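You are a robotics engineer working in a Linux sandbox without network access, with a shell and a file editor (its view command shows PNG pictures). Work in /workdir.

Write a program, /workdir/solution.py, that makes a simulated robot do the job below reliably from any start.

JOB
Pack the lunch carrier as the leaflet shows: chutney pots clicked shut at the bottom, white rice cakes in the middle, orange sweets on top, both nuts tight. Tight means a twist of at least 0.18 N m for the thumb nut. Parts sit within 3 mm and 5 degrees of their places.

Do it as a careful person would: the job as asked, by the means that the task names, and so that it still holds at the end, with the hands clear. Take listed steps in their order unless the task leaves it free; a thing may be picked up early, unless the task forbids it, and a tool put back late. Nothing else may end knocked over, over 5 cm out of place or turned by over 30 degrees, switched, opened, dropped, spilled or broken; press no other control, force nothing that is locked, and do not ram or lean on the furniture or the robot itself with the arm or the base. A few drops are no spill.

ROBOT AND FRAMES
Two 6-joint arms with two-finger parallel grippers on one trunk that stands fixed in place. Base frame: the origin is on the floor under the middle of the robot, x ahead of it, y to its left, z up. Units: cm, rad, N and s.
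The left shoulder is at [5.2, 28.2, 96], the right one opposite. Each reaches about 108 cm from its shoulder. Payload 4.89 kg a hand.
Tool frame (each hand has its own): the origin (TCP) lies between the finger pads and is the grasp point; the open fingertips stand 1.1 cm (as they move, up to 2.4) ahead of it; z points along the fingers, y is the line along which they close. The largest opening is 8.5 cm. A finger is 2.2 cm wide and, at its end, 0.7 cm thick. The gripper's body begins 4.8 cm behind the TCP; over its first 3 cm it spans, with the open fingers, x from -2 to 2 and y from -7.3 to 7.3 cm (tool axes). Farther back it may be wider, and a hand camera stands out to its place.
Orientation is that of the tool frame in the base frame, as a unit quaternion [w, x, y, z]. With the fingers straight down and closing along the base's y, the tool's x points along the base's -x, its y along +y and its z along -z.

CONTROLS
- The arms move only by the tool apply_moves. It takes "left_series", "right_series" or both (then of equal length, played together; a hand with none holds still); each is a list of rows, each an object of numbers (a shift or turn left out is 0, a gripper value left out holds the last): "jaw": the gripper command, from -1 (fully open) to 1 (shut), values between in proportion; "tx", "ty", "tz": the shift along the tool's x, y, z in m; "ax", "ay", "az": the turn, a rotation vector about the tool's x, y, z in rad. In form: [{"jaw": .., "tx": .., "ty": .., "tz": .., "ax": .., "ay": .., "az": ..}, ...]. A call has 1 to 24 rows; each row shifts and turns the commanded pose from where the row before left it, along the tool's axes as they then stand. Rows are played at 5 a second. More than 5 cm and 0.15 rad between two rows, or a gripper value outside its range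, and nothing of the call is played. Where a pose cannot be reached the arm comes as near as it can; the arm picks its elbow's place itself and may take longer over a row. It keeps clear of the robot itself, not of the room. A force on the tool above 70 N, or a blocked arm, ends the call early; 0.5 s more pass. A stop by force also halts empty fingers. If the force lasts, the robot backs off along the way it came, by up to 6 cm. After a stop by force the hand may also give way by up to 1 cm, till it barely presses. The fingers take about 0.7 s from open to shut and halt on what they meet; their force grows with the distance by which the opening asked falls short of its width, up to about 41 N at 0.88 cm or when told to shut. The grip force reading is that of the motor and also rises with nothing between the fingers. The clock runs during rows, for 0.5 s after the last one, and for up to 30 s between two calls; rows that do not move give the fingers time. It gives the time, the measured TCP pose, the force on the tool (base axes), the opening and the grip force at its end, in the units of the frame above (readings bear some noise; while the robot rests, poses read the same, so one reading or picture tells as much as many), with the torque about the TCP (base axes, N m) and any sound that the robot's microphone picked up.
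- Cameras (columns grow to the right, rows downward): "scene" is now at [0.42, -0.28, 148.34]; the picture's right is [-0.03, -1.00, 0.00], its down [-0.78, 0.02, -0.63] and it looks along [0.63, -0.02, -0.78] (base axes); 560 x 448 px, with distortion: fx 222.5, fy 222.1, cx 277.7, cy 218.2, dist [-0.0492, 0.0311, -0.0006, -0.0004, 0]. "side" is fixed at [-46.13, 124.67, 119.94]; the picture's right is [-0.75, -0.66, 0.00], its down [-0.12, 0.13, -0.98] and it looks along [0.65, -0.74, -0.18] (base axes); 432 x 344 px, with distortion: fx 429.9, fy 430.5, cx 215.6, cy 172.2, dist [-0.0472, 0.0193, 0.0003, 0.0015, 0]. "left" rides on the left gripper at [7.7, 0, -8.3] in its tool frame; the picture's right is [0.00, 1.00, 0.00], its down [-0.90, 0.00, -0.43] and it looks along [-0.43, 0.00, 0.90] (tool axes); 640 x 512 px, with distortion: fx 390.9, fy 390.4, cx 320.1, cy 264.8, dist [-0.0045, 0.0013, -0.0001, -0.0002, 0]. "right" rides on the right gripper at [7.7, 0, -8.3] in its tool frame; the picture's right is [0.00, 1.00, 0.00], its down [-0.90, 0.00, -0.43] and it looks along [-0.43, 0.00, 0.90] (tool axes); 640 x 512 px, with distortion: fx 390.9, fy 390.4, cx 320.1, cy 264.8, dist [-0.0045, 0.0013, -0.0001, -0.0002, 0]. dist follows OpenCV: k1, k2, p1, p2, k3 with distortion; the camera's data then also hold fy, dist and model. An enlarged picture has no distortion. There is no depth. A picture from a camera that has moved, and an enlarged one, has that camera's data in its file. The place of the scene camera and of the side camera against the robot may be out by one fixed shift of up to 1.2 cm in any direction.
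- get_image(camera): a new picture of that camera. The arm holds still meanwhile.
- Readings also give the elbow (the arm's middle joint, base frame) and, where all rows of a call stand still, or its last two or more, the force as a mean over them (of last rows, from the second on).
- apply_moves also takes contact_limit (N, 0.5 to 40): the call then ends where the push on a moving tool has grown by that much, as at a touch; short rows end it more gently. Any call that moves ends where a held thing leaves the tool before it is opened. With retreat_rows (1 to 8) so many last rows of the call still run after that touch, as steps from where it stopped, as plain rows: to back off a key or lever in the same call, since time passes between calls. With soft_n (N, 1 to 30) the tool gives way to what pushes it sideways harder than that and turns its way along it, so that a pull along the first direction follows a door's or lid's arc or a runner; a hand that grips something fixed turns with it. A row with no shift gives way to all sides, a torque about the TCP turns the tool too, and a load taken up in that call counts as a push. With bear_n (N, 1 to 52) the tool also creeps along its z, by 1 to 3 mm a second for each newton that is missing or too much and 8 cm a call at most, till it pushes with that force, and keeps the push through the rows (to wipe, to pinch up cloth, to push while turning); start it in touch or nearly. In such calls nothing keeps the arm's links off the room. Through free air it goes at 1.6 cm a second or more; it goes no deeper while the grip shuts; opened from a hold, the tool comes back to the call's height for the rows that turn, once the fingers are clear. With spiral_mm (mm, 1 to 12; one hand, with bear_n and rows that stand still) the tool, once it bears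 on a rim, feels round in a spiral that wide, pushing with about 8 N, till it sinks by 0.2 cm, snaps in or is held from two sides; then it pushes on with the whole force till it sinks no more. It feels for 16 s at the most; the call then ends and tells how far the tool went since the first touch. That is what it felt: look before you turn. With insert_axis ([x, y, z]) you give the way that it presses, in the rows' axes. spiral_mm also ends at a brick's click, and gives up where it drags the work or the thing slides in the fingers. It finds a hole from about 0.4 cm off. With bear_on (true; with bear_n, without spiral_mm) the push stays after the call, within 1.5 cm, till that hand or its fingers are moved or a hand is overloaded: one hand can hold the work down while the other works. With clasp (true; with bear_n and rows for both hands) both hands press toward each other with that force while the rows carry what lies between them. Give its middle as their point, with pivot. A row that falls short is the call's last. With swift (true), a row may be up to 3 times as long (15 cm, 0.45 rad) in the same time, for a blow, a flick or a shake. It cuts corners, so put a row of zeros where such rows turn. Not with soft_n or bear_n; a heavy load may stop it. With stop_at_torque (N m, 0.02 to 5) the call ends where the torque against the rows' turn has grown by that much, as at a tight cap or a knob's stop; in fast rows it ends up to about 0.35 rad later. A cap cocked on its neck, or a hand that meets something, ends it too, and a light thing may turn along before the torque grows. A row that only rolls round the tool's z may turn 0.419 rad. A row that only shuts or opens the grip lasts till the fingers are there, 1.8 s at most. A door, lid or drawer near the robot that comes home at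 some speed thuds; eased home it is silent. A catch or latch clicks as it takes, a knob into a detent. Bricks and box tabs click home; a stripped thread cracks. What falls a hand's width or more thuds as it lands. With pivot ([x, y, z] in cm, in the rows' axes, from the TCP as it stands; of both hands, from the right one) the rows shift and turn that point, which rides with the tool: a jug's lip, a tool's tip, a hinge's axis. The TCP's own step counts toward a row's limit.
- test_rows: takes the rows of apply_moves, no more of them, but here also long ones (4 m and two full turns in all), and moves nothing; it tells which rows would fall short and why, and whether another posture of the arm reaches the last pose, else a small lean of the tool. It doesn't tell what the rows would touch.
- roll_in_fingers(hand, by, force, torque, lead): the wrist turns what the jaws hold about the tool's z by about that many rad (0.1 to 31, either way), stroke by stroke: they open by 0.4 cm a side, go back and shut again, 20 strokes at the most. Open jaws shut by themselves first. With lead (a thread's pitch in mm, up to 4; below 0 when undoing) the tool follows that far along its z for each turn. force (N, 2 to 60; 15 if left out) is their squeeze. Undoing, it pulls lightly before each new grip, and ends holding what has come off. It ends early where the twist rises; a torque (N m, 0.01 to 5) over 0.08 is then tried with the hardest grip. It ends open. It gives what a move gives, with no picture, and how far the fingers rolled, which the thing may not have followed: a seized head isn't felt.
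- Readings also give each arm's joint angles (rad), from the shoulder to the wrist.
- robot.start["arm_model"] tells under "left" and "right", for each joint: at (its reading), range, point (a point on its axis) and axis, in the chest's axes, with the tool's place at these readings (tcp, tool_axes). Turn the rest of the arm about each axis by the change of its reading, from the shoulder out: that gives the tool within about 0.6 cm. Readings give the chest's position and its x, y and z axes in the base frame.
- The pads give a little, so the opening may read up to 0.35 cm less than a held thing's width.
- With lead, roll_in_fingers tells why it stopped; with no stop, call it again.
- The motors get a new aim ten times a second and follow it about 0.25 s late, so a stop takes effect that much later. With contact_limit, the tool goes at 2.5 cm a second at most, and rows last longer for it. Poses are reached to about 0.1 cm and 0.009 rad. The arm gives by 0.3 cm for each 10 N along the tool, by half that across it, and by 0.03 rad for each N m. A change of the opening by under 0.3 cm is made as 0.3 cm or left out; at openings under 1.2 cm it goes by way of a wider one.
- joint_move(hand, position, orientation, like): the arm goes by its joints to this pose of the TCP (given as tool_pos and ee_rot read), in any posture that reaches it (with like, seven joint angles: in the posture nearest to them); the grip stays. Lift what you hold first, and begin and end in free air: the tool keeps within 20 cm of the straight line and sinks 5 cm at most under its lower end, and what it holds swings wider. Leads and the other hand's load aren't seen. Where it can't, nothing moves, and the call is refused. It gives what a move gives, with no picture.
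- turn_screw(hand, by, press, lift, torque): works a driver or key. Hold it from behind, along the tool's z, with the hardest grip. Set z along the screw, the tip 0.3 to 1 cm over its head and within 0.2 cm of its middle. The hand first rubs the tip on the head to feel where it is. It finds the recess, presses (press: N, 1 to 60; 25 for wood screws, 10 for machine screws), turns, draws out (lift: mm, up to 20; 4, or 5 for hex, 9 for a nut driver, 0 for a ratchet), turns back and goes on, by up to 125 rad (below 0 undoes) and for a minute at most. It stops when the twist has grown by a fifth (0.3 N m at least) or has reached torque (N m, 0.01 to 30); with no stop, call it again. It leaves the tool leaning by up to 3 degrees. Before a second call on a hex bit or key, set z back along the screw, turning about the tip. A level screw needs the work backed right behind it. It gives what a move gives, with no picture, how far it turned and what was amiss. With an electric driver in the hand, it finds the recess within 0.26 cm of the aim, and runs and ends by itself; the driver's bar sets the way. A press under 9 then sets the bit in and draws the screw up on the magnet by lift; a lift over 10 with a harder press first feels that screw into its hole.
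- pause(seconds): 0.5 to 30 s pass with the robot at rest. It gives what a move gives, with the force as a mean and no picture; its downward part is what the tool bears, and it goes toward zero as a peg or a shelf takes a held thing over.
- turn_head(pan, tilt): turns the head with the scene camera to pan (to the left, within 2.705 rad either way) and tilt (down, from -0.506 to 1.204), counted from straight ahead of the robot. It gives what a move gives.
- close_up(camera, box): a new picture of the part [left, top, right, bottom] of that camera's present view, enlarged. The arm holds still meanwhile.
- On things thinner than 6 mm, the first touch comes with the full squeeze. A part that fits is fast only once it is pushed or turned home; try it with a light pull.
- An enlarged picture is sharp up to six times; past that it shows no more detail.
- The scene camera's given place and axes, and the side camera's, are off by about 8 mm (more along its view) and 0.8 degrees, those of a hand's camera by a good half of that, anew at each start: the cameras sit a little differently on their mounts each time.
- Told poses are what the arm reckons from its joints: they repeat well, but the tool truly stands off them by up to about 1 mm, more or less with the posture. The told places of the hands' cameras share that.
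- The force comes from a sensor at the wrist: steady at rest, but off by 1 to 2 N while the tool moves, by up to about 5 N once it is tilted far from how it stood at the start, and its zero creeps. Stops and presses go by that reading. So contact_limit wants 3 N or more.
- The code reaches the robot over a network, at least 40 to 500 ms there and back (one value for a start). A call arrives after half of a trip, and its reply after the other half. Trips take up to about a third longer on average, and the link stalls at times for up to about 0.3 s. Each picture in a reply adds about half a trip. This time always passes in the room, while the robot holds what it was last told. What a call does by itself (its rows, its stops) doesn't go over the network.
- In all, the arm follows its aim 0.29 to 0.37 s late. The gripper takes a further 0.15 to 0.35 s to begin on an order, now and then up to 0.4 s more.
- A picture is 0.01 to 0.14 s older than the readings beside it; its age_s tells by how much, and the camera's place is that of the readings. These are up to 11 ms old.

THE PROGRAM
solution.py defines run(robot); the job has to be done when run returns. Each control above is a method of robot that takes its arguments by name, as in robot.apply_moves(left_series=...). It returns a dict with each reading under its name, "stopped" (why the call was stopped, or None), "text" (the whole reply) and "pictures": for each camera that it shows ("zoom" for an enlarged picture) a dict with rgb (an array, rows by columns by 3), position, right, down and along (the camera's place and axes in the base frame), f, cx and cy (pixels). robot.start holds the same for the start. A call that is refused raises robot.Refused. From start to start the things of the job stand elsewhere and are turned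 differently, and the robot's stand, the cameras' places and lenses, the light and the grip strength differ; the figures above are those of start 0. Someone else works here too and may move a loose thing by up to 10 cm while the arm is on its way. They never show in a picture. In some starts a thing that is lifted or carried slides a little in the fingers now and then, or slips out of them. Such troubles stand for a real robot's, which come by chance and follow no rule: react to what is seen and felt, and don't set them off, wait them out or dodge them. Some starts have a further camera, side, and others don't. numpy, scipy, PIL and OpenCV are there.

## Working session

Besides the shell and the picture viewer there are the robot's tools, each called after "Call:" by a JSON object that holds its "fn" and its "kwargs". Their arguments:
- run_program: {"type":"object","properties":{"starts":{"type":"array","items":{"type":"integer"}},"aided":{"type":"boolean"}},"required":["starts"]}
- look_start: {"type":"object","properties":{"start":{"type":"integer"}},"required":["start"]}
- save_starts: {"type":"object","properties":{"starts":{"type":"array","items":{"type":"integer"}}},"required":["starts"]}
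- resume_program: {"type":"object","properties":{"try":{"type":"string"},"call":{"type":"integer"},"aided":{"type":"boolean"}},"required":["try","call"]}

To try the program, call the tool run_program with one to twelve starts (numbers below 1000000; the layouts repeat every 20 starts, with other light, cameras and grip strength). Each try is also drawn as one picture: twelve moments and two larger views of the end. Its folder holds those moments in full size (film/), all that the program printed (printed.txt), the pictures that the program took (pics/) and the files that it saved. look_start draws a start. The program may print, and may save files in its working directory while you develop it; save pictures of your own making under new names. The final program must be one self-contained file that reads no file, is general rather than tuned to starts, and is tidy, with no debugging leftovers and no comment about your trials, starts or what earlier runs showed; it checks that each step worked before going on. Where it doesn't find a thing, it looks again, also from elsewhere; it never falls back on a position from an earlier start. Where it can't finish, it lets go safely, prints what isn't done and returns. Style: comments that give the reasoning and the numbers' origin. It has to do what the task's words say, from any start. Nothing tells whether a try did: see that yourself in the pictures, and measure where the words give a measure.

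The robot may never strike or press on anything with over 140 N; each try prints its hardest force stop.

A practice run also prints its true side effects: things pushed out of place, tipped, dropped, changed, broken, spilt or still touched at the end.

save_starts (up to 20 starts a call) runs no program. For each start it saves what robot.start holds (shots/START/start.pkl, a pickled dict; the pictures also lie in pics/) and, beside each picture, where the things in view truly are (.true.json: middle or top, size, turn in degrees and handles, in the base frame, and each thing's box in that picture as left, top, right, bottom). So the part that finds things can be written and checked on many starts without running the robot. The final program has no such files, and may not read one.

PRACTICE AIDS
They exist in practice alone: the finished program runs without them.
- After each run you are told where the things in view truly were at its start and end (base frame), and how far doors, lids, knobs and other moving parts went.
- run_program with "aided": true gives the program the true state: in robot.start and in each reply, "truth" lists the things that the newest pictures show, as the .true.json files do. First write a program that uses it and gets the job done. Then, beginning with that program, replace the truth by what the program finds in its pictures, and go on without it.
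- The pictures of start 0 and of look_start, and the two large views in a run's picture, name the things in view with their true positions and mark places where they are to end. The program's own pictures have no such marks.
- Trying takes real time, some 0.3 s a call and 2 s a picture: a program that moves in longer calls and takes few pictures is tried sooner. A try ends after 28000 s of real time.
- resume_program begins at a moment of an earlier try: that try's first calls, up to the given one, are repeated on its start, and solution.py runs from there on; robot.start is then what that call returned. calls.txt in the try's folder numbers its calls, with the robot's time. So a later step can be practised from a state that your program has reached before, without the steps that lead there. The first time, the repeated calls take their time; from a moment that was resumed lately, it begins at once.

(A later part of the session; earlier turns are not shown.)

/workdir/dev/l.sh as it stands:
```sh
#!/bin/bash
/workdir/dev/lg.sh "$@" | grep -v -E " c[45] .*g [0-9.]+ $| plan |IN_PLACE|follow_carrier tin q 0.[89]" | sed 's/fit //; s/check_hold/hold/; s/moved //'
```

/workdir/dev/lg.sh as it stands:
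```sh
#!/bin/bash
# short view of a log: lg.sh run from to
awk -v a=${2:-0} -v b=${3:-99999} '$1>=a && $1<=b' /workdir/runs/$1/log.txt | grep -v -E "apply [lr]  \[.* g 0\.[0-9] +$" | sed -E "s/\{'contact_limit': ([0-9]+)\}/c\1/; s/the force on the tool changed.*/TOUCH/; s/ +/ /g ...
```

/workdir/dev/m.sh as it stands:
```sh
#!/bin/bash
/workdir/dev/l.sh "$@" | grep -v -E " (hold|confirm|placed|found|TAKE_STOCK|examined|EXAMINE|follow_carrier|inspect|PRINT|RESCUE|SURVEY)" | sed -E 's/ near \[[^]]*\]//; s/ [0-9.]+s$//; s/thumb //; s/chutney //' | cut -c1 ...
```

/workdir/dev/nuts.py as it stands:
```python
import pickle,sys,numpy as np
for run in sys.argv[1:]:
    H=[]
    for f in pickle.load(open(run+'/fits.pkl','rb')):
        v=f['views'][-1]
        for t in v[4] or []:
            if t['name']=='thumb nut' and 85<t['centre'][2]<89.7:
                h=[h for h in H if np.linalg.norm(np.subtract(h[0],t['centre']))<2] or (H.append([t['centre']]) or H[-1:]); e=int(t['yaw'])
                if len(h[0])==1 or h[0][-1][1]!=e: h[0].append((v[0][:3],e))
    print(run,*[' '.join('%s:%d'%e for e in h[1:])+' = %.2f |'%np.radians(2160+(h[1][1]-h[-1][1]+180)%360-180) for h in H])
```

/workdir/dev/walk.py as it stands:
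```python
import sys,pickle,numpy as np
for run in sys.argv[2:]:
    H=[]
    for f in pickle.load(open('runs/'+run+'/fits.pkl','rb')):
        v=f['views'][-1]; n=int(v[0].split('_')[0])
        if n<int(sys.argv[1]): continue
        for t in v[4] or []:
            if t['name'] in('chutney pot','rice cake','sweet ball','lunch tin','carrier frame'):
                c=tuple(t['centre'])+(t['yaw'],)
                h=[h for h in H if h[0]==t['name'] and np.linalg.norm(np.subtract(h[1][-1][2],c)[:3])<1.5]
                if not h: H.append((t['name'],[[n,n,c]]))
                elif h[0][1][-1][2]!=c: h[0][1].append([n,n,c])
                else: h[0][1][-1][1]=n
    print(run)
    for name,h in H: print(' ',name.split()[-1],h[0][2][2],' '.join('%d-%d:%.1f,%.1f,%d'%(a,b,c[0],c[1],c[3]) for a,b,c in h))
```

Call:
{"fn": "run_program", "kwargs": {"starts": [12,13,14,15,16,17,18,19,20,25,28,29], "aided": true}}

```text
start 12: the program ran to its end; ended at 1626 s after 583 calls; force stops 0; side effects: none; picture: runs/037_start12/film.png
truly, at the start (base frame, cm): carrier frame middle [63.5, -3.3, 81.5], turned -55.0 degrees; lunch tin middle [52.9, -16.5, 76.2], turned -50.0 degrees; lunch tin middle [39.0, -3.0, 76.2], turned -46.0 degrees; lunch tin middle [51.8, 12.8, 76.2], turned 135.0 degrees; carrier lid middle [89.1, -19.8, 75.2], turned -45.0 degrees; carrier handle middle [72.6, 1.7, 76.6], turned -44.0 degrees; chutney pot middle [65.1, -26.7, 75.7], turned -81.0 degrees; rice cake middle [72.1, -33.6, 75.6], turned 135.0 degrees; sweet ball middle [77.6, -39.2, 76.0], turned 135.0 degrees; chutney pot middle [73.6, -20.0, 75.7], turned -73.0 degrees; rice cake middle [77.7, -28.0, 75.6], turned 135.0 degrees; sweet ball middle [86.4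, -33.1, 76.0], turned -95.0 degrees; pot lid middle [76.0, -13.1, 74.6], turned 135.0 degrees; thumb nut middle [68.0, 27.4, 74.9], turned -173.0 degrees; pot lid middle [82.2, -8.7, 74.6], turned 124.0 degrees; thumb nut middle [57.6, 25.8, 74.9], turned 127.0 degrees
truly, at the end (base frame, cm): carrier frame middle [63.4, -3.3, 81.5], turned -55.0 degrees; lunch tin middle [63.5, -3.3, 76.8], turned -55.0 degrees; lunch tin middle [63.3, -3.3, 80.9], turned -55.0 degrees; lunch tin middle [63.4, -3.4, 85.0], turned 125.0 degrees; carrier lid middle [63.5, -3.3, 88.0], turned -55.0 degrees; carrier handle middle [63.5, -3.3, 90.2], turned -56.0 degrees; chutney pot middle [65.9, -1.4, 76.3], turned -7.0 degrees; rice cake middle [61.0, -4.9, 80.3], turned 161.0 degrees; sweet ball middle [66.0, -1.7, 84.8], turned 179.0 degrees; chutney pot middle [61.1, -5.0, 76.3], turned 1.0 degrees; rice cake middle [65.8, -1.6, 80.3], turned 162.0 degrees; sweet ball middle [61.1, -5.0, 84.8], turned -11.0 degrees; pot lid middle [65.9, -1.4, 77.4], turned 130.0 degrees; thumb nut middle [59.2, 2.8, 88.9], turned 109.0 degrees; pot lid middle [61.1, -5.0, 77.4], turned 89.0 degrees; thumb nut middle [67.6, -9.4, 88.9], turned 38.0 degrees
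582 END tin 0.10 tin 0.10 tin 0.10 lid 0.10 handle 0.11 pot 0.19 cake 0.13 sweet 0.19 pot 0.17 cake 0.06 sweet 0.17 lid 0.18 nut 0.08 lid 0.16 nut 0.08
583 The carrier is packed.

start 13: the program ran to its end; ended at 1354 s after 603 calls; force stops 0; side effects: none; picture: runs/037_start13/film.png
truly, at the start (base frame, cm): carrier frame middle [67.9, 13.2, 81.5], turned -51.0 degrees; lunch tin middle [54.5, 4.8, 76.2], turned -52.0 degrees; lunch tin middle [40.0, 17.0, 76.2], turned 31.0 degrees; lunch tin middle [54.4, 27.6, 76.2], turned -45.0 degrees; carrier lid middle [93.1, -3.4, 75.2], turned -48.0 degrees; carrier handle middle [76.5, 20.7, 76.6], turned -45.0 degrees; chutney pot middle [68.3, -10.6, 75.7], turned 17.0 degrees; rice cake middle [73.1, -15.1, 75.6], turned 133.0 degrees; sweet ball middle [80.4, -22.1, 76.0], turned -170.0 degrees; chutney pot middle [73.5, -3.9, 75.7], turned 133.0 degrees; rice cake middle [78.9, -9.6, 75.6], turned 133.0 degrees; sweet ball middle [84.3, -15.4, 76.0], turned 133.0 degrees; pot lid middle [78.7, 4.7, 74.6], turned 130.0 degrees; thumb nut middle [69.4, 45.5, 74.9], turned -172.0 degrees; pot lid middle [85.2, 8.1, 74.6], turned 117.0 degrees; thumb nut middle [59.8, 36.5, 74.9], turned 23.0 degrees
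truly, at the end (base frame, cm): carrier frame middle [67.9, 13.2, 81.5], turned -52.0 degrees; lunch tin middle [67.9, 13.2, 76.8], turned -52.0 degrees; lunch tin middle [67.9, 13.1, 80.9], turned -52.0 degrees; lunch tin middle [68.0, 13.2, 85.0], turned -52.0 degrees; carrier lid middle [67.9, 13.1, 88.0], turned -52.0 degrees; carrier handle middle [68.0, 13.2, 90.2], turned -53.0 degrees; chutney pot middle [65.7, 11.4, 76.3], turned 45.0 degrees; rice cake middle [70.2, 15.0, 80.3], turned 161.0 degrees; sweet ball middle [65.6, 11.5, 84.8], turned -82.0 degrees; chutney pot middle [70.4, 15.0, 76.3], turned -179.0 degrees; rice cake middle [65.5, 11.2, 80.3], turned 170.0 degrees; sweet ball middle [70.3, 15.1, 84.8], turned -109.0 degrees; thumb nut middle [63.4, 19.0, 88.9], turned 104.0 degrees; thumb nut middle [72.5, 7.4, 88.9], turned -66.0 degrees; light switch rocker middle [66.1, 66.1, 119.3], turned to 7.0 degrees (shut -7.0, open 7.0)
truly, parts that move: light switch rocker turns from -7 (shut) to 7 (open) degrees: 7 at the start, 7 to 7 on the way, 7 at the end
602 END lid 0.17 lid 0.14 tin 0.00 tin 0.10 tin 0.10 lid 0.10 handle 0.11 pot 0.18 cake 0.08 sweet 0.17 pot 0.15 cake 0.16 sweet 0.08 nut 0.08 nut 0.07
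603 The carrier is packed.

start 14: the program ran to its end; ended at 1447 s after 590 calls; force stops 0; side effects: none; picture: runs/037_start14/film.png
truly, at the start (base frame, cm): carrier frame middle [64.1, 9.2, 81.5], turned -40.0 degrees; lunch tin middle [53.2, -2.1, 76.2], turned -43.0 degrees; lunch tin middle [37.4, 13.1, 76.2], turned -41.0 degrees; lunch tin middle [52.3, 27.0, 76.2], turned -54.0 degrees; carrier lid middle [88.6, -6.0, 75.2], turned -33.0 degrees; carrier handle middle [72.4, 18.9, 76.6], turned -43.0 degrees; chutney pot middle [61.6, -15.1, 75.7], turned -53.0 degrees; rice cake middle [68.8, -20.1, 75.6], turned 132.0 degrees; sweet ball middle [65.6, -27.0, 75.7], turned -76.0 degrees; chutney pot middle [69.9, -6.4, 75.7], turned 61.0 degrees; rice cake middle [74.7, -14.7, 75.6], turned 132.0 degrees; sweet ball middle [78.2, -22.2, 76.0], turned -33.0 degrees; pot lid middle [75.6, 0.7, 74.6], turned -132.0 degrees; thumb nut middle [60.7, 44.9, 74.9], turned 27.0 degrees; pot lid middle [81.3, 6.1, 74.6], turned -142.0 degrees; thumb nut middle [65.0, 41.2, 74.9], turned 114.0 degrees
truly, at the end (base frame, cm): carrier frame middle [64.1, 9.3, 81.5], turned -40.0 degrees; lunch tin middle [64.2, 9.3, 76.8], turned -40.0 degrees; lunch tin middle [64.2, 9.2, 80.9], turned -40.0 degrees; lunch tin middle [64.1, 9.2, 85.0], turned -40.0 degrees; carrier lid middle [64.2, 9.3, 88.0], turned -40.0 degrees; carrier handle middle [64.1, 9.3, 90.2], turned -41.0 degrees; chutney pot middle [62.3, 7.1, 76.3], turned -13.0 degrees; rice cake middle [66.0, 11.7, 80.3], turned 153.0 degrees; sweet ball middle [62.3, 7.1, 84.8], turned -66.0 degrees; chutney pot middle [66.2, 11.5, 76.3], turned 90.0 degrees; rice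 cake middle [62.2, 7.0, 80.3], turned 112.0 degrees; sweet ball middle [66.1, 11.5, 84.8], turned 27.0 degrees; pot lid middle [62.3, 7.1, 77.4], turned -92.0 degrees; thumb nut middle [69.8, 4.5, 88.9], turned -20.0 degrees; thumb nut middle [58.5, 14.0, 88.9], turned -67.0 degrees; light switch rocker middle [62.5, 62.5, 119.3], turned to 7.0 degrees (shut -7.0, open 7.0)
truly, parts that move: light switch rocker turns from -7 (shut) to 7 (open) degrees: 7 at the start, 7 to 7 on the way, 7 at the end
589 END lid 0.20 tin 0.10 tin 0.14 tin 0.10 lid 0.10 handle 0.05 pot 0.17 cake 0.11 sweet 0.17 pot 0.20 cake 0.03 sweet 0.13 lid 0.16 nut 0.07 nut 0.10
590 The carrier is packed.

start 15: the program ran to its end; ended at 1725 s after 744 calls; force stops 0; side effects: tf handle is still touched; picture: runs/037_start15/film.png
truly, at the start (base frame, cm): carrier frame middle [68.9, 1.5, 81.5], turned -44.0 degrees; lunch tin middle [57.1, -11.5, 76.2], turned -55.0 degrees; lunch tin middle [43.4, 3.2, 76.2], turned -50.0 degrees; lunch tin middle [54.4, 13.4, 76.2], turned -45.0 degrees; carrier lid middle [94.5, -17.9, 75.2], turned -46.0 degrees; carrier handle middle [76.2, 6.9, 76.6], turned -45.0 degrees; chutney pot middle [68.2, -24.7, 75.7], turned -145.0 degrees; rice cake middle [72.7, -31.8, 75.6], turned 135.0 degrees; sweet ball middle [77.2, -39.7, 76.0], turned 24.0 degrees; chutney pot middle [72.8, -20.6, 75.7], turned 135.0 degrees; rice cake middle [78.4, -26.2, 75.6], turned 135.0 degrees; sweet ball middle [85.4, -33.1, 76.0], turned -129.0 degrees; pot lid middle [81.1, -9.4, 74.6], turned 137.0 degrees; thumb nut middle [60.9, 32.3, 74.9], turned 127.0 degrees; pot lid middle [88.0, -6.0, 74.6], turned 134.0 degrees; thumb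 nut middle [59.2, 24.5, 74.9], turned 85.0 degrees
truly, at the end (base frame, cm): carrier frame middle [68.9, 1.5, 81.5], turned -44.0 degrees; lunch tin middle [68.9, 1.5, 80.9], turned -44.0 degrees; lunch tin middle [69.0, 1.6, 76.8], turned -44.0 degrees; lunch tin middle [68.9, 1.5, 85.0], turned -44.0 degrees; carrier lid middle [68.9, 1.5, 88.0], turned -43.0 degrees; carrier handle middle [37.5, 43.8, 108.5], turned -90.0 degrees; chutney pot middle [66.9, -0.5, 76.3], turned -69.0 degrees; rice cake middle [66.9, -0.6, 80.3], turned -180.0 degrees; sweet ball middle [66.8, -0.7, 84.8], turned 76.0 degrees; chutney pot middle [71.1, 3.8, 76.3], turned -179.0 degrees; rice cake middle [71.0, 3.7, 80.3], turned 171.0 degrees; sweet ball middle [71.0, 3.7, 84.8], turned -33.0 degrees; pot lid middle [71.1, 3.8, 77.4], turned 173.0 degrees; thumb nut middle [60.9, 32.3, 74.9], turned 127.0 degrees; pot lid middle [66.9, -0.5, 77.4], turned 121.0 degrees; thumb nut middle [59.2, 24.5, 74.9], turned 85.0 degrees
353 sweet is not where it was.
451 fingers missed the handle.
483 fingers missed the handle.
514 fingers missed the handle.
545 fingers missed the handle.
577 fingers missed the handle.
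608 fingers missed the handle.
639 fingers missed the handle.
671 fingers missed the handle.
702 fingers missed the handle.
733 fingers missed the handle.
743 END tin 0.00 tin 0.14 tin 0.00 lid 0.00 handle 55.75/t20 pot 0.19 cake 0.10 sweet 0.07 pot 0.19 cake 0.04 sweet 0.07 lid 0.18 nut 29.38 lid 0.18 nut 23.14
744 Not done: placing a handle (step 13), placing a thumb nut (step 14), p

start 16: the program ran to its end; ended at 1538 s after 616 calls; force stops 0; side effects: none; picture: runs/037_start16/film.png
truly, at the start (base frame, cm): carrier frame middle [67.4, -0.1, 81.5], turned -50.0 degrees; lunch tin middle [58.2, -13.3, 76.2], turned -45.0 degrees; lunch tin middle [43.1, 0.9, 76.2], turned 127.0 degrees; lunch tin middle [53.3, 14.0, 76.2], turned -48.0 degrees; carrier lid middle [94.3, -17.2, 75.2], turned -44.0 degrees; carrier handle middle [73.5, 7.6, 76.6], turned -48.0 degrees; chutney pot middle [67.8, -28.1, 75.7], turned -98.0 degrees; rice cake middle [74.6, -30.7, 75.6], turned 139.0 degrees; sweet ball middle [78.9, -37.4, 76.0], turned -38.0 degrees; chutney pot middle [74.9, -16.9, 75.7], turned -8.0 degrees; rice cake middle [79.9, -24.7, 75.6], turned 139.0 degrees; sweet ball middle [88.1, -28.0, 76.0], turned 71.0 degrees; pot lid middle [79.7, -8.7, 74.6], turned 141.0 degrees; thumb nut middle [58.6, 26.1, 74.9], turned -136.0 degrees; pot lid middle [86.3, -3.6, 74.6], turned 151.0 degrees; thumb nut middle [68.9, 28.0, 74.9], turned 171.0 degrees
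truly, at the end (base frame, cm): carrier frame middle [67.5, 0.0, 81.5], turned -50.0 degrees; lunch tin middle [67.5, 0.1, 76.8], turned -50.0 degrees; lunch tin middle [67.5, 0.0, 80.9], turned 130.0 degrees; lunch tin middle [67.5, 0.0, 85.0], turned -49.0 degrees; carrier lid middle [67.5, 0.0, 88.0], turned -50.0 degrees; carrier handle middle [67.5, 0.0, 90.2], turned -51.0 degrees; chutney pot middle [65.4, -2.0, 76.3], turned -18.0 degrees; rice cake middle [65.2, -1.9, 80.3], turned 99.0 degrees; sweet ball middle [65.4, -2.0, 84.8], turned -48.0 degrees; chutney pot middle [69.9, 2.0, 76.3], turned 72.0 degrees; thumb nut middle [72.2, -5.6, 88.9], turned 153.0 degrees; thumb nut middle [62.7, 5.7, 88.9], turned -41.0 degrees; light switch rocker middle [66.1, 51.9, 119.3], turned to 7.0 degrees (shut -7.0, open 7.0)
truly, parts that move: light switch rocker turns from -7 (shut) to 7 (open) degrees: 7 at the start, 7 to 7 on the way, 7 at the end
46 tin is not where it was.
615 END cake 0.07 sweet 0.06 lid 0.12 lid 0.21 tin 0.10 tin 0.00 tin 0.00 lid 0.00 handle 0.05 pot 0.22 cake 0.03 sweet 0.22 pot 0.13 nut 0.10 nut 0.07
616 The carrier is packed.

start 17: the program ran to its end; ended at 2145 s after 804 calls; force stops 0; side effects: none; picture: runs/037_start17/film.png
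truly, at the start (base frame, cm): carrier frame middle [77.1, -3.3, 81.5], turned -49.0 degrees; lunch tin middle [67.1, -15.8, 76.2], turned -54.0 degrees; lunch tin middle [53.0, -0.2, 76.2], turned -47.0 degrees; lunch tin middle [62.3, 11.7, 76.2], turned 139.0 degrees; carrier lid middle [102.6, -20.1, 75.2], turned -34.0 degrees; carrier handle middle [86.7, 4.3, 76.6], turned -40.0 degrees; chutney pot middle [78.7, -27.8, 75.7], turned -110.0 degrees; rice cake middle [83.1, -34.3, 75.6], turned 134.0 degrees; sweet ball middle [88.6, -39.9, 76.0], turned 134.0 degrees; chutney pot middle [83.2, -23.1, 75.7], turned 134.0 degrees; rice cake middle [88.8, -28.7, 75.6], turned 134.0 degrees; sweet ball middle [95.1, -36.6, 76.0], turned 115.0 degrees; pot lid middle [88.1, -11.9, 74.6], turned 142.0 degrees; thumb nut middle [71.0, 25.7, 74.9], turned 175.0 degrees; pot lid middle [95.5, -6.2, 74.6], turned 138.0 degrees; thumb nut middle [83.1, 26.1, 74.9], turned 79.0 degrees
truly, at the end (base frame, cm): carrier frame middle [77.2, -3.4, 81.5], turned -50.0 degrees; lunch tin middle [77.2, -3.4, 76.8], turned -49.0 degrees; lunch tin middle [77.2, -3.4, 80.9], turned -49.0 degrees; lunch tin middle [77.1, -3.4, 85.0], turned 131.0 degrees; carrier lid middle [77.2, -3.4, 88.0], turned -49.0 degrees; carrier handle middle [77.1, -3.4, 90.2], turned -50.0 degrees; chutney pot middle [79.5, -1.3, 76.3], turned -60.0 degrees; rice cake middle [75.0, -5.3, 80.3], turned 166.0 degrees; sweet ball middle [79.4, -1.4, 84.8], turned -175.0 degrees; chutney pot middle [74.8, -5.3, 76.3], turned -174.0 degrees; rice cake middle [79.4, -1.4, 80.3], turned 166.0 degrees; sweet ball middle [74.9, -5.3, 84.8], turned -155.0 degrees; thumb nut middle [82.0, -9.0, 88.9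], turned 103.0 degrees; thumb nut middle [84.4, 23.2, 75.3], turned -20.0 degrees; light switch rocker middle [76.7, 48.4, 119.3], turned to 7.0 degrees (shut -7.0, open 7.0)
truly, parts that move: light switch rocker turns from -7 (shut) to 7 (open) degrees: 7 at the start, 7 to 7 on the way, 7 at the end
538 thumb nut has slipped out.
564 Trouble: no thumb nut in sight.
592 Trouble: no way to take hold of the thumb nut.
617 Trouble: no thumb nut in sight.
653 Trouble: no thumb nut in sight.
680 Trouble: no way to take hold of the thumb nut.
706 Trouble: no way to take hold of the thumb nut.
742 Trouble: no thumb nut in sight.
769 Trouble: no way to take hold of the thumb nut.
794 Trouble: no thumb nut in sight.
803 END lid 0.17 lid 0.15 tin 0.00 tin 0.00 tin 0.10 lid 0.00 handle 0.11 pot 0.18 cake 0.10 sweet 0.13 pot 0.12 cake 0.12 sweet 0.06 nut 0.10 nut 27.70/t90
804 Not done: placing a thumb nut (step 15), fastening a thumb nut (step 1

start 18: the program ran to its end; ended at 1679 s after 701 calls; force stops 0; side effects: none; picture: runs/037_start18/film.png
truly, at the start (base frame, cm): carrier frame middle [72.3, -3.8, 81.5], turned -37.0 degrees; lunch tin middle [59.8, -15.4, 76.2], turned -50.0 degrees; lunch tin middle [41.9, -0.5, 76.2], turned -15.0 degrees; lunch tin middle [57.9, 9.1, 76.2], turned -45.0 degrees; carrier lid middle [95.6, -19.4, 75.2], turned -46.0 degrees; carrier handle middle [79.8, 3.4, 76.6], turned -45.0 degrees; chutney pot middle [71.0, -27.5, 75.7], turned 132.0 degrees; rice cake middle [76.4, -33.3, 75.6], turned 132.0 degrees; sweet ball middle [80.4, -40.4, 76.0], turned -32.0 degrees; chutney pot middle [76.9, -22.1, 75.7], turned 132.0 degrees; rice cake middle [82.3, -27.9, 75.6], turned 132.0 degrees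; sweet ball middle [88.7, -35.7, 76.0], turned 119.0 degrees; pot lid middle [83.6, -13.4, 74.6], turned 131.0 degrees; thumb nut middle [70.1, 24.0, 74.9], turned -51.0 degrees; pot lid middle [88.8, -8.4, 74.6], turned 131.0 degrees; thumb nut middle [68.5, 16.8, 74.9], turned 159.0 degrees
truly, at the end (base frame, cm): carrier frame middle [72.2, -3.7, 81.5], turned -38.0 degrees; lunch tin middle [72.3, -3.7, 76.8], turned -39.0 degrees; lunch tin middle [72.3, -3.7, 80.9], turned -38.0 degrees; lunch tin middle [72.3, -3.7, 85.0], turned -39.0 degrees; carrier lid middle [72.3, -3.8, 88.0], turned -38.0 degrees; carrier handle middle [72.3, -3.7, 90.2], turned -39.0 degrees; chutney pot middle [74.1, -1.2, 76.3], turned -165.0 degrees; rice cake middle [70.5, -6.0, 80.3], turned -176.0 degrees; sweet ball middle [74.3, -1.4, 84.8], turned -2.0 degrees; chutney pot middle [70.4, -6.0, 76.3], turned -163.0 degrees; rice cake middle [74.1, -1.4, 80.3], turned 175.0 degrees; pot lid middle [74.1, -1.2, 77.4], turned 152.0 degrees; thumb nut middle [66.5, 0.9, 88.9], turned -122.0 degrees; pot lid middle [70.4, -6.0, 77.4], turned 112.0 degrees; thumb nut middle [78.0, -8.3, 88.9], turned 72.0 degrees; light switch rocker middle [69.6, 48.4, 119.3], turned to 7.0 degrees (shut -7.0, open 7.0)
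truly, parts that move: light switch rocker turns from -7 (shut) to 7 (open) degrees: 7 at the start, 7 to 7 on the way, 7 at the end
160 fingers met something on the way to the pot lid.
479 carrier lid has slipped out.
700 END sweet 0.09 tin 0.10 tin 0.10 tin 0.10 lid 0.14 handle 0.11 pot 0.15 cake 0.16 sweet 0.27 pot 0.09 cake 0.08 lid 0.15 nut 0.15 lid 0.08 nut 0.07
701 The carrier is packed.

start 19: the program ran to its end; ended at 1557 s after 621 calls; force stops 0; side effects: none; picture: runs/037_start19/film.png
truly, at the start (base frame, cm): carrier frame middle [63.1, -4.1, 81.5], turned -46.0 degrees; lunch tin middle [53.2, -15.5, 76.2], turned -50.0 degrees; lunch tin middle [39.6, -0.7, 76.2], turned -40.0 degrees; lunch tin middle [50.7, 11.6, 76.2], turned -47.0 degrees; carrier lid middle [88.4, -19.0, 75.2], turned -49.0 degrees; carrier handle middle [70.2, 4.1, 76.6], turned -56.0 degrees; chutney pot middle [58.6, -32.2, 75.3], turned -6.0 degrees; rice cake middle [69.4, -32.6, 75.6], turned 132.0 degrees; sweet ball middle [75.4, -40.0, 76.0], turned -114.0 degrees; chutney pot middle [70.0, -21.4, 75.7], turned 132.0 degrees; rice cake middle [75.3, -27.3, 75.6], turned 132.0 degrees; sweet ball middle [82.2, -32.9, 76.0], turned 147.0 degrees; pot lid middle [76.0, -13.1, 74.6], turned 135.0 degrees; thumb nut middle [63.4, 24.2, 74.9], turned 152.0 degrees; pot lid middle [79.2, -6.6, 74.6], turned 157.0 degrees; thumb nut middle [65.3, 17.1, 74.9], turned 164.0 degrees
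truly, at the end (base frame, cm): carrier frame middle [63.0, -4.1, 81.5], turned -46.0 degrees; lunch tin middle [63.0, -4.1, 76.8], turned -46.0 degrees; lunch tin middle [63.0, -4.1, 80.9], turned -46.0 degrees; lunch tin middle [62.9, -4.1, 85.0], turned -46.0 degrees; carrier lid middle [63.0, -4.2, 88.0], turned -46.0 degrees; carrier handle middle [63.1, -4.1, 90.2], turned -47.0 degrees; rice cake middle [60.8, -6.2, 80.3], turned 175.0 degrees; sweet ball middle [65.2, -2.1, 84.8], turned -10.0 degrees; chutney pot middle [60.9, -6.2, 76.3], turned -139.0 degrees; rice cake middle [65.0, -1.9, 80.3], turned 166.0 degrees; sweet ball middle [60.9, -6.1, 84.8], turned -169.0 degrees; pot lid middle [65.3, -1.9, 77.4], turned 149.0 degrees; thumb nut middle [68.1, -9.5, 88.9], turned 98.0 degrees; thumb nut middle [57.9, 1.2, 88.9], turned 136.0 degrees; light switch rocker middle [62.5, 48.4, 119.3], turned to 7.0 degrees (shut -7.0, open 7.0)
truly, parts that move: light switch rocker turns from -7 (shut) to 7 (open) degrees: 7 at the start, 7 to 7 on the way, 7 at the end
103 chutney pot is not where it was.
620 END pot 0.19 lid 0.06 tin 0.00 tin 0.00 tin 0.10 lid 0.10 handle 0.11 cake 0.04 sweet 0.11 pot 0.08 cake 0.20 sweet 0.11 lid 0.18 nut 0.10 nut 0.07
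621 The carrier is packed.

start 20: the program ran to its end; ended at 1359 s after 576 calls; force stops 0; side effects: none; picture: runs/037_start20/film.png
truly, at the start (base frame, cm): carrier frame middle [72.5, -3.2, 81.5], turned -44.0 degrees; lunch tin middle [58.4, -14.7, 76.2], turned 44.0 degrees; lunch tin middle [45.0, -0.1, 76.2], turned -42.0 degrees; lunch tin middle [58.4, 11.1, 76.2], turned -41.0 degrees; carrier lid middle [96.8, -18.9, 75.2], turned -46.0 degrees; carrier handle middle [78.7, 4.2, 76.6], turned -43.0 degrees; chutney pot middle [75.0, -27.2, 75.7], turned -43.0 degrees; rice cake middle [77.8, -32.8, 75.6], turned 138.0 degrees; sweet ball middle [79.2, -43.6, 75.6], turned 32.0 degrees; chutney pot middle [77.4, -21.5, 75.7], turned 138.0 degrees; rice cake middle [83.2, -26.8, 75.6], turned 138.0 degrees; sweet ball middle [90.2, -32.8, 76.0], turned -122.0 degrees; pot lid middle [83.3, -13.0, 74.6], turned 128.0 degrees; thumb nut middle [66.0, 26.7, 74.9], turned -93.0 degrees; pot lid middle [88.9, -7.6, 74.6], turned 161.0 degrees; thumb nut middle [65.8, 18.8, 74.9], turned 71.0 degrees
truly, at the end (base frame, cm): carrier frame middle [72.5, -3.2, 81.5], turned -45.0 degrees; lunch tin middle [72.6, -3.2, 76.8], turned -45.0 degrees; lunch tin middle [72.6, -3.3, 80.9], turned -46.0 degrees; lunch tin middle [72.6, -3.2, 85.0], turned -45.0 degrees; carrier lid middle [72.6, -3.3, 88.0], turned -45.0 degrees; carrier handle middle [72.6, -3.2, 90.2], turned -46.0 degrees; chutney pot middle [70.6, -5.3, 76.3], turned 52.0 degrees; rice cake middle [70.5, -5.4, 80.3], turned 172.0 degrees; sweet ball middle [70.7, -5.3, 84.8], turned 27.0 degrees; chutney pot middle [74.8, -1.0, 76.3], turned -98.0 degrees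; rice cake middle [74.8, -1.1, 80.3], turned 172.0 degrees; sweet ball middle [75.0, -1.0, 84.8], turned -37.0 degrees; pot lid middle [74.8, -1.0, 77.4], turned 163.0 degrees; thumb nut middle [67.3, 2.1, 88.9], turned -170.0 degrees; pot lid middle [70.6, -5.3, 77.4], turned 125.0 degrees; thumb nut middle [77.7, -8.5, 88.9], turned -40.0 degrees
575 END tin 0.10 tin 0.14 tin 0.10 lid 0.14 handle 0.11 pot 0.23 cake 0.14 sweet 0.33 pot 0.20 cake 0.18 sweet 0.39 lid 0.20 nut 0.09 lid 0.22 nut 0.09
576 The carrier is packed.

start 25: the program ran to its end; ended at 1754 s after 704 calls; force stops 0; side effects: none; picture: runs/037_start25/film.png
truly, at the start (base frame, cm): carrier frame middle [68.5, 1.7, 81.5], turned -42.0 degrees; lunch tin middle [57.6, -12.9, 76.2], turned -43.0 degrees; lunch tin middle [38.8, 4.9, 76.2], turned 12.0 degrees; lunch tin middle [54.2, 16.8, 76.2], turned 140.0 degrees; carrier lid middle [92.6, -16.3, 75.2], turned -45.0 degrees; carrier handle middle [76.2, 6.9, 76.6], turned -45.0 degrees; chutney pot middle [66.5, -28.5, 75.7], turned -169.0 degrees; rice cake middle [72.9, -31.6, 75.6], turned 132.0 degrees; sweet ball middle [78.2, -37.4, 76.0], turned 132.0 degrees; chutney pot middle [75.1, -18.8, 75.7], turned 80.0 degrees; rice cake middle [78.8, -26.2, 75.6], turned 132.0 degrees; sweet ball middle [85.3, -31.2, 76.0], turned 29.0 degrees; pot lid middle [79.2, -9.8, 74.6], turned 151.0 degrees; thumb nut middle [67.2, 30.8, 74.9], turned -21.0 degrees; pot lid middle [84.0, -4.2, 74.6], turned 122.0 degrees; thumb nut middle [63.0, 26.8, 74.9], turned 117.0 degrees
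truly, at the end (base frame, cm): carrier frame middle [68.4, 1.6, 81.5], turned -43.0 degrees; lunch tin middle [68.3, 1.5, 76.8], turned -43.0 degrees; lunch tin middle [68.4, 1.5, 85.0], turned -43.0 degrees; lunch tin middle [68.4, 1.6, 80.9], turned 137.0 degrees; carrier lid middle [68.4, 1.4, 88.0], turned -43.0 degrees; carrier handle middle [68.4, 1.5, 90.2], turned -44.0 degrees; chutney pot middle [70.3, 3.9, 76.3], turned -71.0 degrees; rice cake middle [66.4, -0.6, 80.3], turned 178.0 degrees; sweet ball middle [70.5, 3.7, 84.8], turned -170.0 degrees; chutney pot middle [66.4, -0.6, 76.3], turned 87.0 degrees; rice cake middle [70.4, 3.7, 80.3], turned 178.0 degrees; sweet ball middle [66.4, -0.7, 84.8], turned 67.0 degrees; thumb nut middle [63.0, 6.6, 88.9], turned 132.0 degrees; pot lid middle [66.4, -0.6, 77.4], turned 100.0 degrees; thumb nut middle [73.8, -3.5, 88.9], turned 32.0 degrees; light switch rocker middle [66.1, 51.9, 119.3], turned to 7.0 degrees (shut -7.0, open 7.0)
truly, parts that move: light switch rocker turns from -7 (shut) to 7 (open) degrees: 7 at the start, 7 to 7 on the way, 7 at the end
64 tin has slipped out.
564 thumb nut has slipped out.
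623 thumb nut is not in its place.
703 END lid 0.18 tin 0.14 tin 0.10 tin 0.00 lid 0.20 handle 0.11 pot 0.19 cake 0.05 sweet 0.12 pot 0.07 cake 0.10 sweet 0.13 nut 0.07 lid 0.05 nut 0.07
704 The carrier is packed.

start 28: the program ran to its end; ended at 1690 s after 711 calls; force stops 0; side effects: none; picture: runs/037_start28/film.png
truly, at the start (base frame, cm): carrier frame middle [72.4, -3.0, 81.5], turned -43.0 degrees; lunch tin middle [62.2, -15.9, 76.2], turned -49.0 degrees; lunch tin middle [48.3, -2.0, 76.2], turned -49.0 degrees; lunch tin middle [57.5, 10.7, 76.2], turned -43.0 degrees; carrier lid middle [96.3, -22.4, 75.2], turned -40.0 degrees; carrier handle middle [79.8, 3.4, 76.6], turned -45.0 degrees; chutney pot middle [68.7, -28.6, 75.7], turned 82.0 degrees; rice cake middle [76.7, -34.9, 75.6], turned 133.0 degrees; sweet ball middle [82.1, -40.7, 76.0], turned 133.0 degrees; chutney pot middle [77.2, -23.6, 75.7], turned 133.0 degrees; rice cake middle [82.6, -29.4, 75.6], turned 133.0 degrees; sweet ball middle [87.9, -35.2, 76.0], turned 133.0 degrees; pot lid middle [82.9, -11.6, 74.6], turned 149.0 degrees; thumb nut middle [66.9, 21.8, 74.9], turned -125.0 degrees; pot lid middle [88.6, -7.6, 74.6], turned 131.0 degrees; thumb nut middle [69.1, 13.7, 74.9], turned 107.0 degrees
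truly, at the end (base frame, cm): carrier frame middle [72.4, -3.0, 81.5], turned -44.0 degrees; lunch tin middle [72.4, -3.0, 76.8], turned -44.0 degrees; lunch tin middle [72.4, -2.9, 80.9], turned -44.0 degrees; lunch tin middle [72.4, -3.1, 85.0], turned -44.0 degrees; carrier lid middle [72.4, -3.1, 88.0], turned -44.0 degrees; carrier handle middle [72.4, -2.9, 90.2], turned -45.0 degrees; chutney pot middle [70.4, -5.1, 76.3], turned 170.0 degrees; rice cake middle [74.5, -0.7, 80.3], turned 179.0 degrees; sweet ball middle [74.5, -1.0, 84.8], turned -171.0 degrees; chutney pot middle [74.5, -0.7, 76.3], turned -168.0 degrees; rice cake middle [70.4, -5.0, 80.3], turned 178.0 degrees; sweet ball middle [70.3, -5.3, 84.8], turned -171.0 degrees; thumb nut middle [67.0, 2.2, 88.9], turned 172.0 degrees; pot lid middle [70.4, -5.1, 77.4], turned 118.0 degrees; thumb nut middle [77.7, -8.1, 88.9], turned 6.0 degrees; light switch rocker middle [69.6, 48.4, 119.3], turned to 7.0 degrees (shut -7.0, open 7.0)
truly, parts that move: light switch rocker turns from -7 (shut) to 7 (open) degrees: 7 at the start, 7 to 7 on the way, 7 at the end
103 chutney pot is not where it was.
710 END lid 0.14 tin 0.00 tin 0.10 tin 0.10 lid 0.10 handle 0.11 pot 0.11 cake 0.14 sweet 0.17 pot 0.15 cake 0.18 sweet 0.15 nut 0.11 lid 0.10 nut 0.07
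711 The carrier is packed.

start 29: the program ran to its end; ended at 1524 s after 674 calls; force stops 0; side effects: none; picture: runs/037_start29/film.png
truly, at the start (base frame, cm): carrier frame middle [70.8, -5.0, 81.5], turned -52.0 degrees; lunch tin middle [57.5, -18.3, 76.2], turned 151.0 degrees; lunch tin middle [44.5, -0.9, 76.2], turned -48.0 degrees; lunch tin middle [56.4, 9.7, 76.2], turned -42.0 degrees; carrier lid middle [95.6, -19.4, 75.2], turned -43.0 degrees; carrier handle middle [75.8, 4.2, 76.6], turned -42.0 degrees; chutney pot middle [71.5, -29.2, 75.7], turned 142.0 degrees; rice cake middle [77.8, -34.1, 75.6], turned 142.0 degrees; sweet ball middle [79.7, -44.4, 75.6], turned -107.0 degrees; chutney pot middle [75.1, -21.5, 75.7], turned -146.0 degrees; rice cake middle [82.7, -27.7, 75.6], turned 142.0 degrees; sweet ball middle [88.9, -32.6, 76.0], turned 142.0 degrees; pot lid middle [85.1, -11.0, 74.6], turned 129.0 degrees; thumb nut middle [70.2, 24.7, 74.9], turned -12.0 degrees; pot lid middle [87.4, -3.5, 74.6], turned -139.0 degrees; thumb nut middle [65.3, 15.7, 74.9], turned 126.0 degrees
truly, at the end (base frame, cm): carrier frame middle [70.8, -5.1, 81.5], turned -53.0 degrees; lunch tin middle [70.8, -5.0, 80.9], turned 127.0 degrees; lunch tin middle [70.8, -4.9, 76.8], turned -53.0 degrees; lunch tin middle [70.8, -5.0, 85.0], turned -53.0 degrees; carrier lid middle [70.9, -5.1, 88.0], turned -53.0 degrees; carrier handle middle [70.8, -5.0, 90.2], turned -53.0 degrees; chutney pot middle [73.0, -3.0, 76.3], turned -111.0 degrees; rice cake middle [73.1, -3.1, 80.3], turned 160.0 degrees; sweet ball middle [68.5, -6.8, 84.8], turned -129.0 degrees; chutney pot middle [68.4, -6.7, 76.3], turned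 -69.0 degrees; rice cake middle [68.4, -6.7, 80.3], turned 168.0 degrees; thumb nut middle [66.3, 0.8, 88.9], turned -43.0 degrees; thumb nut middle [75.2, -11.0, 88.9], turned 17.0 degrees; light switch rocker middle [69.6, 48.4, 119.3], turned to 7.0 degrees (shut -7.0, open 7.0)
truly, parts that move: light switch rocker turns from -7 (shut) to 7 (open) degrees: 7 at the start, 7 to 7 on the way, 7 at the end
673 END sweet 0.11 lid 0.35 lid 0.21 tin 0.10 tin 0.20 tin 0.10 lid 0.10 handle 0.11 pot 0.36 cake 0.22 sweet 0.15 pot 0.21 cake 0.21 nut 0.07 nut 0.07
674 The carrier is packed.
```

```bash
cd /workdir; export OMP_NUM_THREADS=1; dev/lg.sh 037_start15 440 453 | grep -v placed | cut -c1-140 | tail -9; grep -h -A3 "fit reach handle" runs/037*/log.txt | grep -o -E "w 1\.[0-9]+ g [0-9.]+" | sort | uniq -c | awk '{printf "%s:%s ",$3,$5}'; echo; python3 dev/offs.py runs/037_start{18,20,29} | cut -c1-520; python3 dev/nuts.py runs/037_start{12,13,14,16,18,19,20,25,28,29} | sed -E 's/[0-9]+:-?[0-9]+ //g'
```

```text
441 rescue plan handle[76.2 6.9 74] cost 1.02 left width 7.45 hand 20 -> 20 goal [45.38 3.37 73.59] t0 1.3s
446 fit reach handle q 0.97 moved [0.02 0.04 -0.06] err [-0.08 -0.05 -0.02] yaw 0.0
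450 l c5 [76.01 6.69 78.18] F [-0.1 -0.1 0.9] w 8.51 g 0.1 
451 l [76.03 6.72 78.23] F [-0.5 0.9 5.1] w 8.16 g 35.5 
451 !! TROUBLE in rescue the fingers missed the handle
451 !! TROUBLE in put the fingers missed the handle
451 !! PRINT Trouble: the fingers missed the handle.
451 EMPTY_HAND
453 SURVEY
1.35:32.8 1.36:31.5 1.36:32.0 1.36:32.1 1.36:33.6 1.36:33.8 1.36:33.9 1.36:34.4 1.36:34.7 1.36:35.0 1.36:37.6 1.36:38.4 1.36:42.4 1.36:43.3 1.36:43.7 1.36:44.1 1.4:32.3 1.4:42.2 
18 pot r-1,-1(0,0) 220_r:-1,1(); pot r1,-2(1,-2) 153_r:0,0(0,-1) 640_l:0,-1() 654_l:1,0(); cake r0,-1(0,-1); cake r-1,1(-1,0) 676_l:0,-1(); ball r0,1(0,0) 610_r:0,-1() 640_l:0,1(); ball r0,1(0,1)
20 pot r0,0(0,0) 192_r:0,2(); pot r0,-1(-1,-1); cake r-1,0(0,1) 516_l:-1,2() 530_l:-1,0(); cake r-1,0(-1,0); ball r1,1(0,1); ball r0,-1(0,-1) 530_l:-1,-2()
29 pot r-2,0(-1,0) 231_r:-2,1() 612_l:-1,-1() 637_r:-3,0(); pot r1,0(1,-1) 165_r:1,-1(1,-1) 221_r:2,-1() 258_r:0,-2() 286_r:0,-1(); cake r-2,0(-1,0); cake r1,0(1,-1); ball r-1,0(-1,0); ball r0,-1(-1,-1)
runs/037_start12 = 38.00 | = 38.29 |
runs/037_start13 = 37.98 | = 38.29 |
runs/037_start14 = 37.89 | = 38.26 |
runs/037_start16 = 37.91 | = 38.38 |
runs/037_start18 = 38.00 | = 38.29 |
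runs/037_start19 = 37.91 | = 38.22 |
runs/037_start20 = 38.05 | = 38.24 |
runs/037_start25 = 37.91 | = 38.22 |
runs/037_start28 = 37.89 | = 38.31 |
runs/037_start29 = 37.91 | = 38.36 |
```

```bash
cd /workdir && python3 dev/walk.py 380 037_start20 | grep -E "ball|frame|85.0"; dev/lg.sh 037_start20 | grep roll_ | sed -E "s/'lead': 1.0//; s/the twist at.*/T/; s/(\.[0-9]{2})[0-9]+/\1/g" | cut -c1-120; python3 dev/walk.py 440 037_start18 | grep -E "ball"; dev/lg.sh 037_start18 | grep roll_ | awk '{printf "%s ",$1}'; echo;  W=150 dev/m.sh 037_start17 536 625
```

```text
  frame 81.5 384-462:72.5,-3.2,-44 472-475:72.6,-3.2,-44 486-519:72.6,-3.2,-45 530-560:72.5,-3.2,-45
  tin 85.0 384-475:72.6,-3.2,-44 486-533:72.6,-3.2,-45 543-543:72.6,-3.1,-45 552-560:72.6,-3.2,-45
  ball 84.8 384-475:70.6,-5.3,28 486-506:70.6,-5.3,27 516-519:70.6,-5.3,28 530-560:70.7,-5.2,27
  ball 84.8 384-475:74.8,-1.0,-36 486-506:74.9,-1.0,-36 516-519:74.8,-1.0,-36 530-560:74.9,-1.0,-37
480 roll_ r {'by': 30 'torque': 0.23 } [77.84 -8.37 91.67] F [0.1 -0.1 0.0] w 3.88 g 0.1 17.27 
481 roll_ r {'by': 20.12 'torque': 0.23 } [77.82 -8.38 91.52] F [0.0 0.3 0.4] w 3.88 g 0.0 15.70 
482 roll_ r {'by': 4.41 'torque': 0.23 } [77.81 -8.39 91.48] F [0.6 -0.3 -0.1] w 3.88 g 0.0 4.41 
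524 roll_ l {'by': 30 'torque': 0.23 } [67.31 2.0 91.63] F [1.0 -0.6 1.0] w 3.88 g 0.0 17.97 
525 roll_ l {'by': 19.42 'torque': 0.23 } [67.37 2.08 91.48] F [1.1 -0.3 1.2] w 3.88 g 0.0 15.70 
526 roll_ l {'by': 3.71 'torque': 0.23 } [67.33 2.07 91.46] F [1.0 -0.5 1.6] w 3.88 g 0.0 3.71 
538 roll_ l {'by': 18 'torque': 0.23 } [67.28 2.09 91.31] F [1.5 -0.5 0.7] w 3.84 g 0.0 0.62 T
547 roll_ r {'by': 18 'torque': 0.23 } [77.72 -8.45 91.24] F [0.7 -0.7 -0.2] w 3.84 g 0.1 0.45 T
555 roll_ l {'by': 1.5 'torque': 0.33 } [67.32 2.06 91.42] F [1.1 0.0 0.7] w 3.92 g 0.2 0.27 T
564 roll_ r {'by': 1.5 'torque': 0.33 } [77.69 -8.46 91.31] F [0.4 -0.3 -0.1] w 3.84 g 0.1 T
  ball 84.8 441-599:74.2,-1.4,0 610-630:74.2,-1.5,0 640-643:74.2,-1.4,0 654-657:74.2,-1.4,-1 666-666:74.2,-1.4,-2 676-684:74.3,-1.4,-2
  ball 76.0 441-444:88.7,-35.7,119 450-450:88.6,-35.8,119
  ball 91.1 453-453:70.7,-6.0,-138 454-454:70.7,-6.0,-138
  ball 85.8 459-459:70.5,-6.1,-138 469-599:70.4,-6.2,-138 610-630:70.5,-6.3,-138 640-643:70.5,-6.2,-138 654-657:70.4,-6.1,-139 666-684:70.4,-6.0,-139
604 605 606 648 649 650 661 671 679 689 
536 l [82.82 26.12 77.62] F [1.9 -0.7 0.8] w 2.53 g 22.1 
538 l [82.81 26.12 79.6] F [1.4 -0.4 0.8] w 2.0 g 0.0 the held thing left the tool; the commanded pose i
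538 !! TROUBLE in put the nut has slipped out
538 EMPTY_HAND
556 search nut[76.3 -1.5 89.8]t106 views 6 score 0.05 q 0.40 err [-6.37 6.96 0.65]
564 search nut[77.5 -2.5 89.3]t92 views 4 score 0.06 q 0.34 err [-5.3 6 0.4]
564 PUT 15
564 !! TROUBLE in put no nut in sight
564 EMPTY_HAND
582 search nut[84.7 24 75.4]t89 views 6 score 0.17 q 0.64 err [0 -0.07 0.08] tilt 90
592 search nut[84.8 24 75.3]t91 views 4 score 0.39 q 0.63 err [0.09 -0.13 -0.02] tilt 90
592 EMPTY_HAND
609 search nut[79.7 -4.2 88]t116 views 6 score 0.06 q 0.47 err [-3.05 4.33 -1.34]
617 search nut[75.9 -3.8 88.9]t79 views 4 score 0.04 q 0.31 err [-5.53 6.01 0.12]
617 PUT 15
617 !! TROUBLE in put no nut in sight
617 EMPTY_HAND
```

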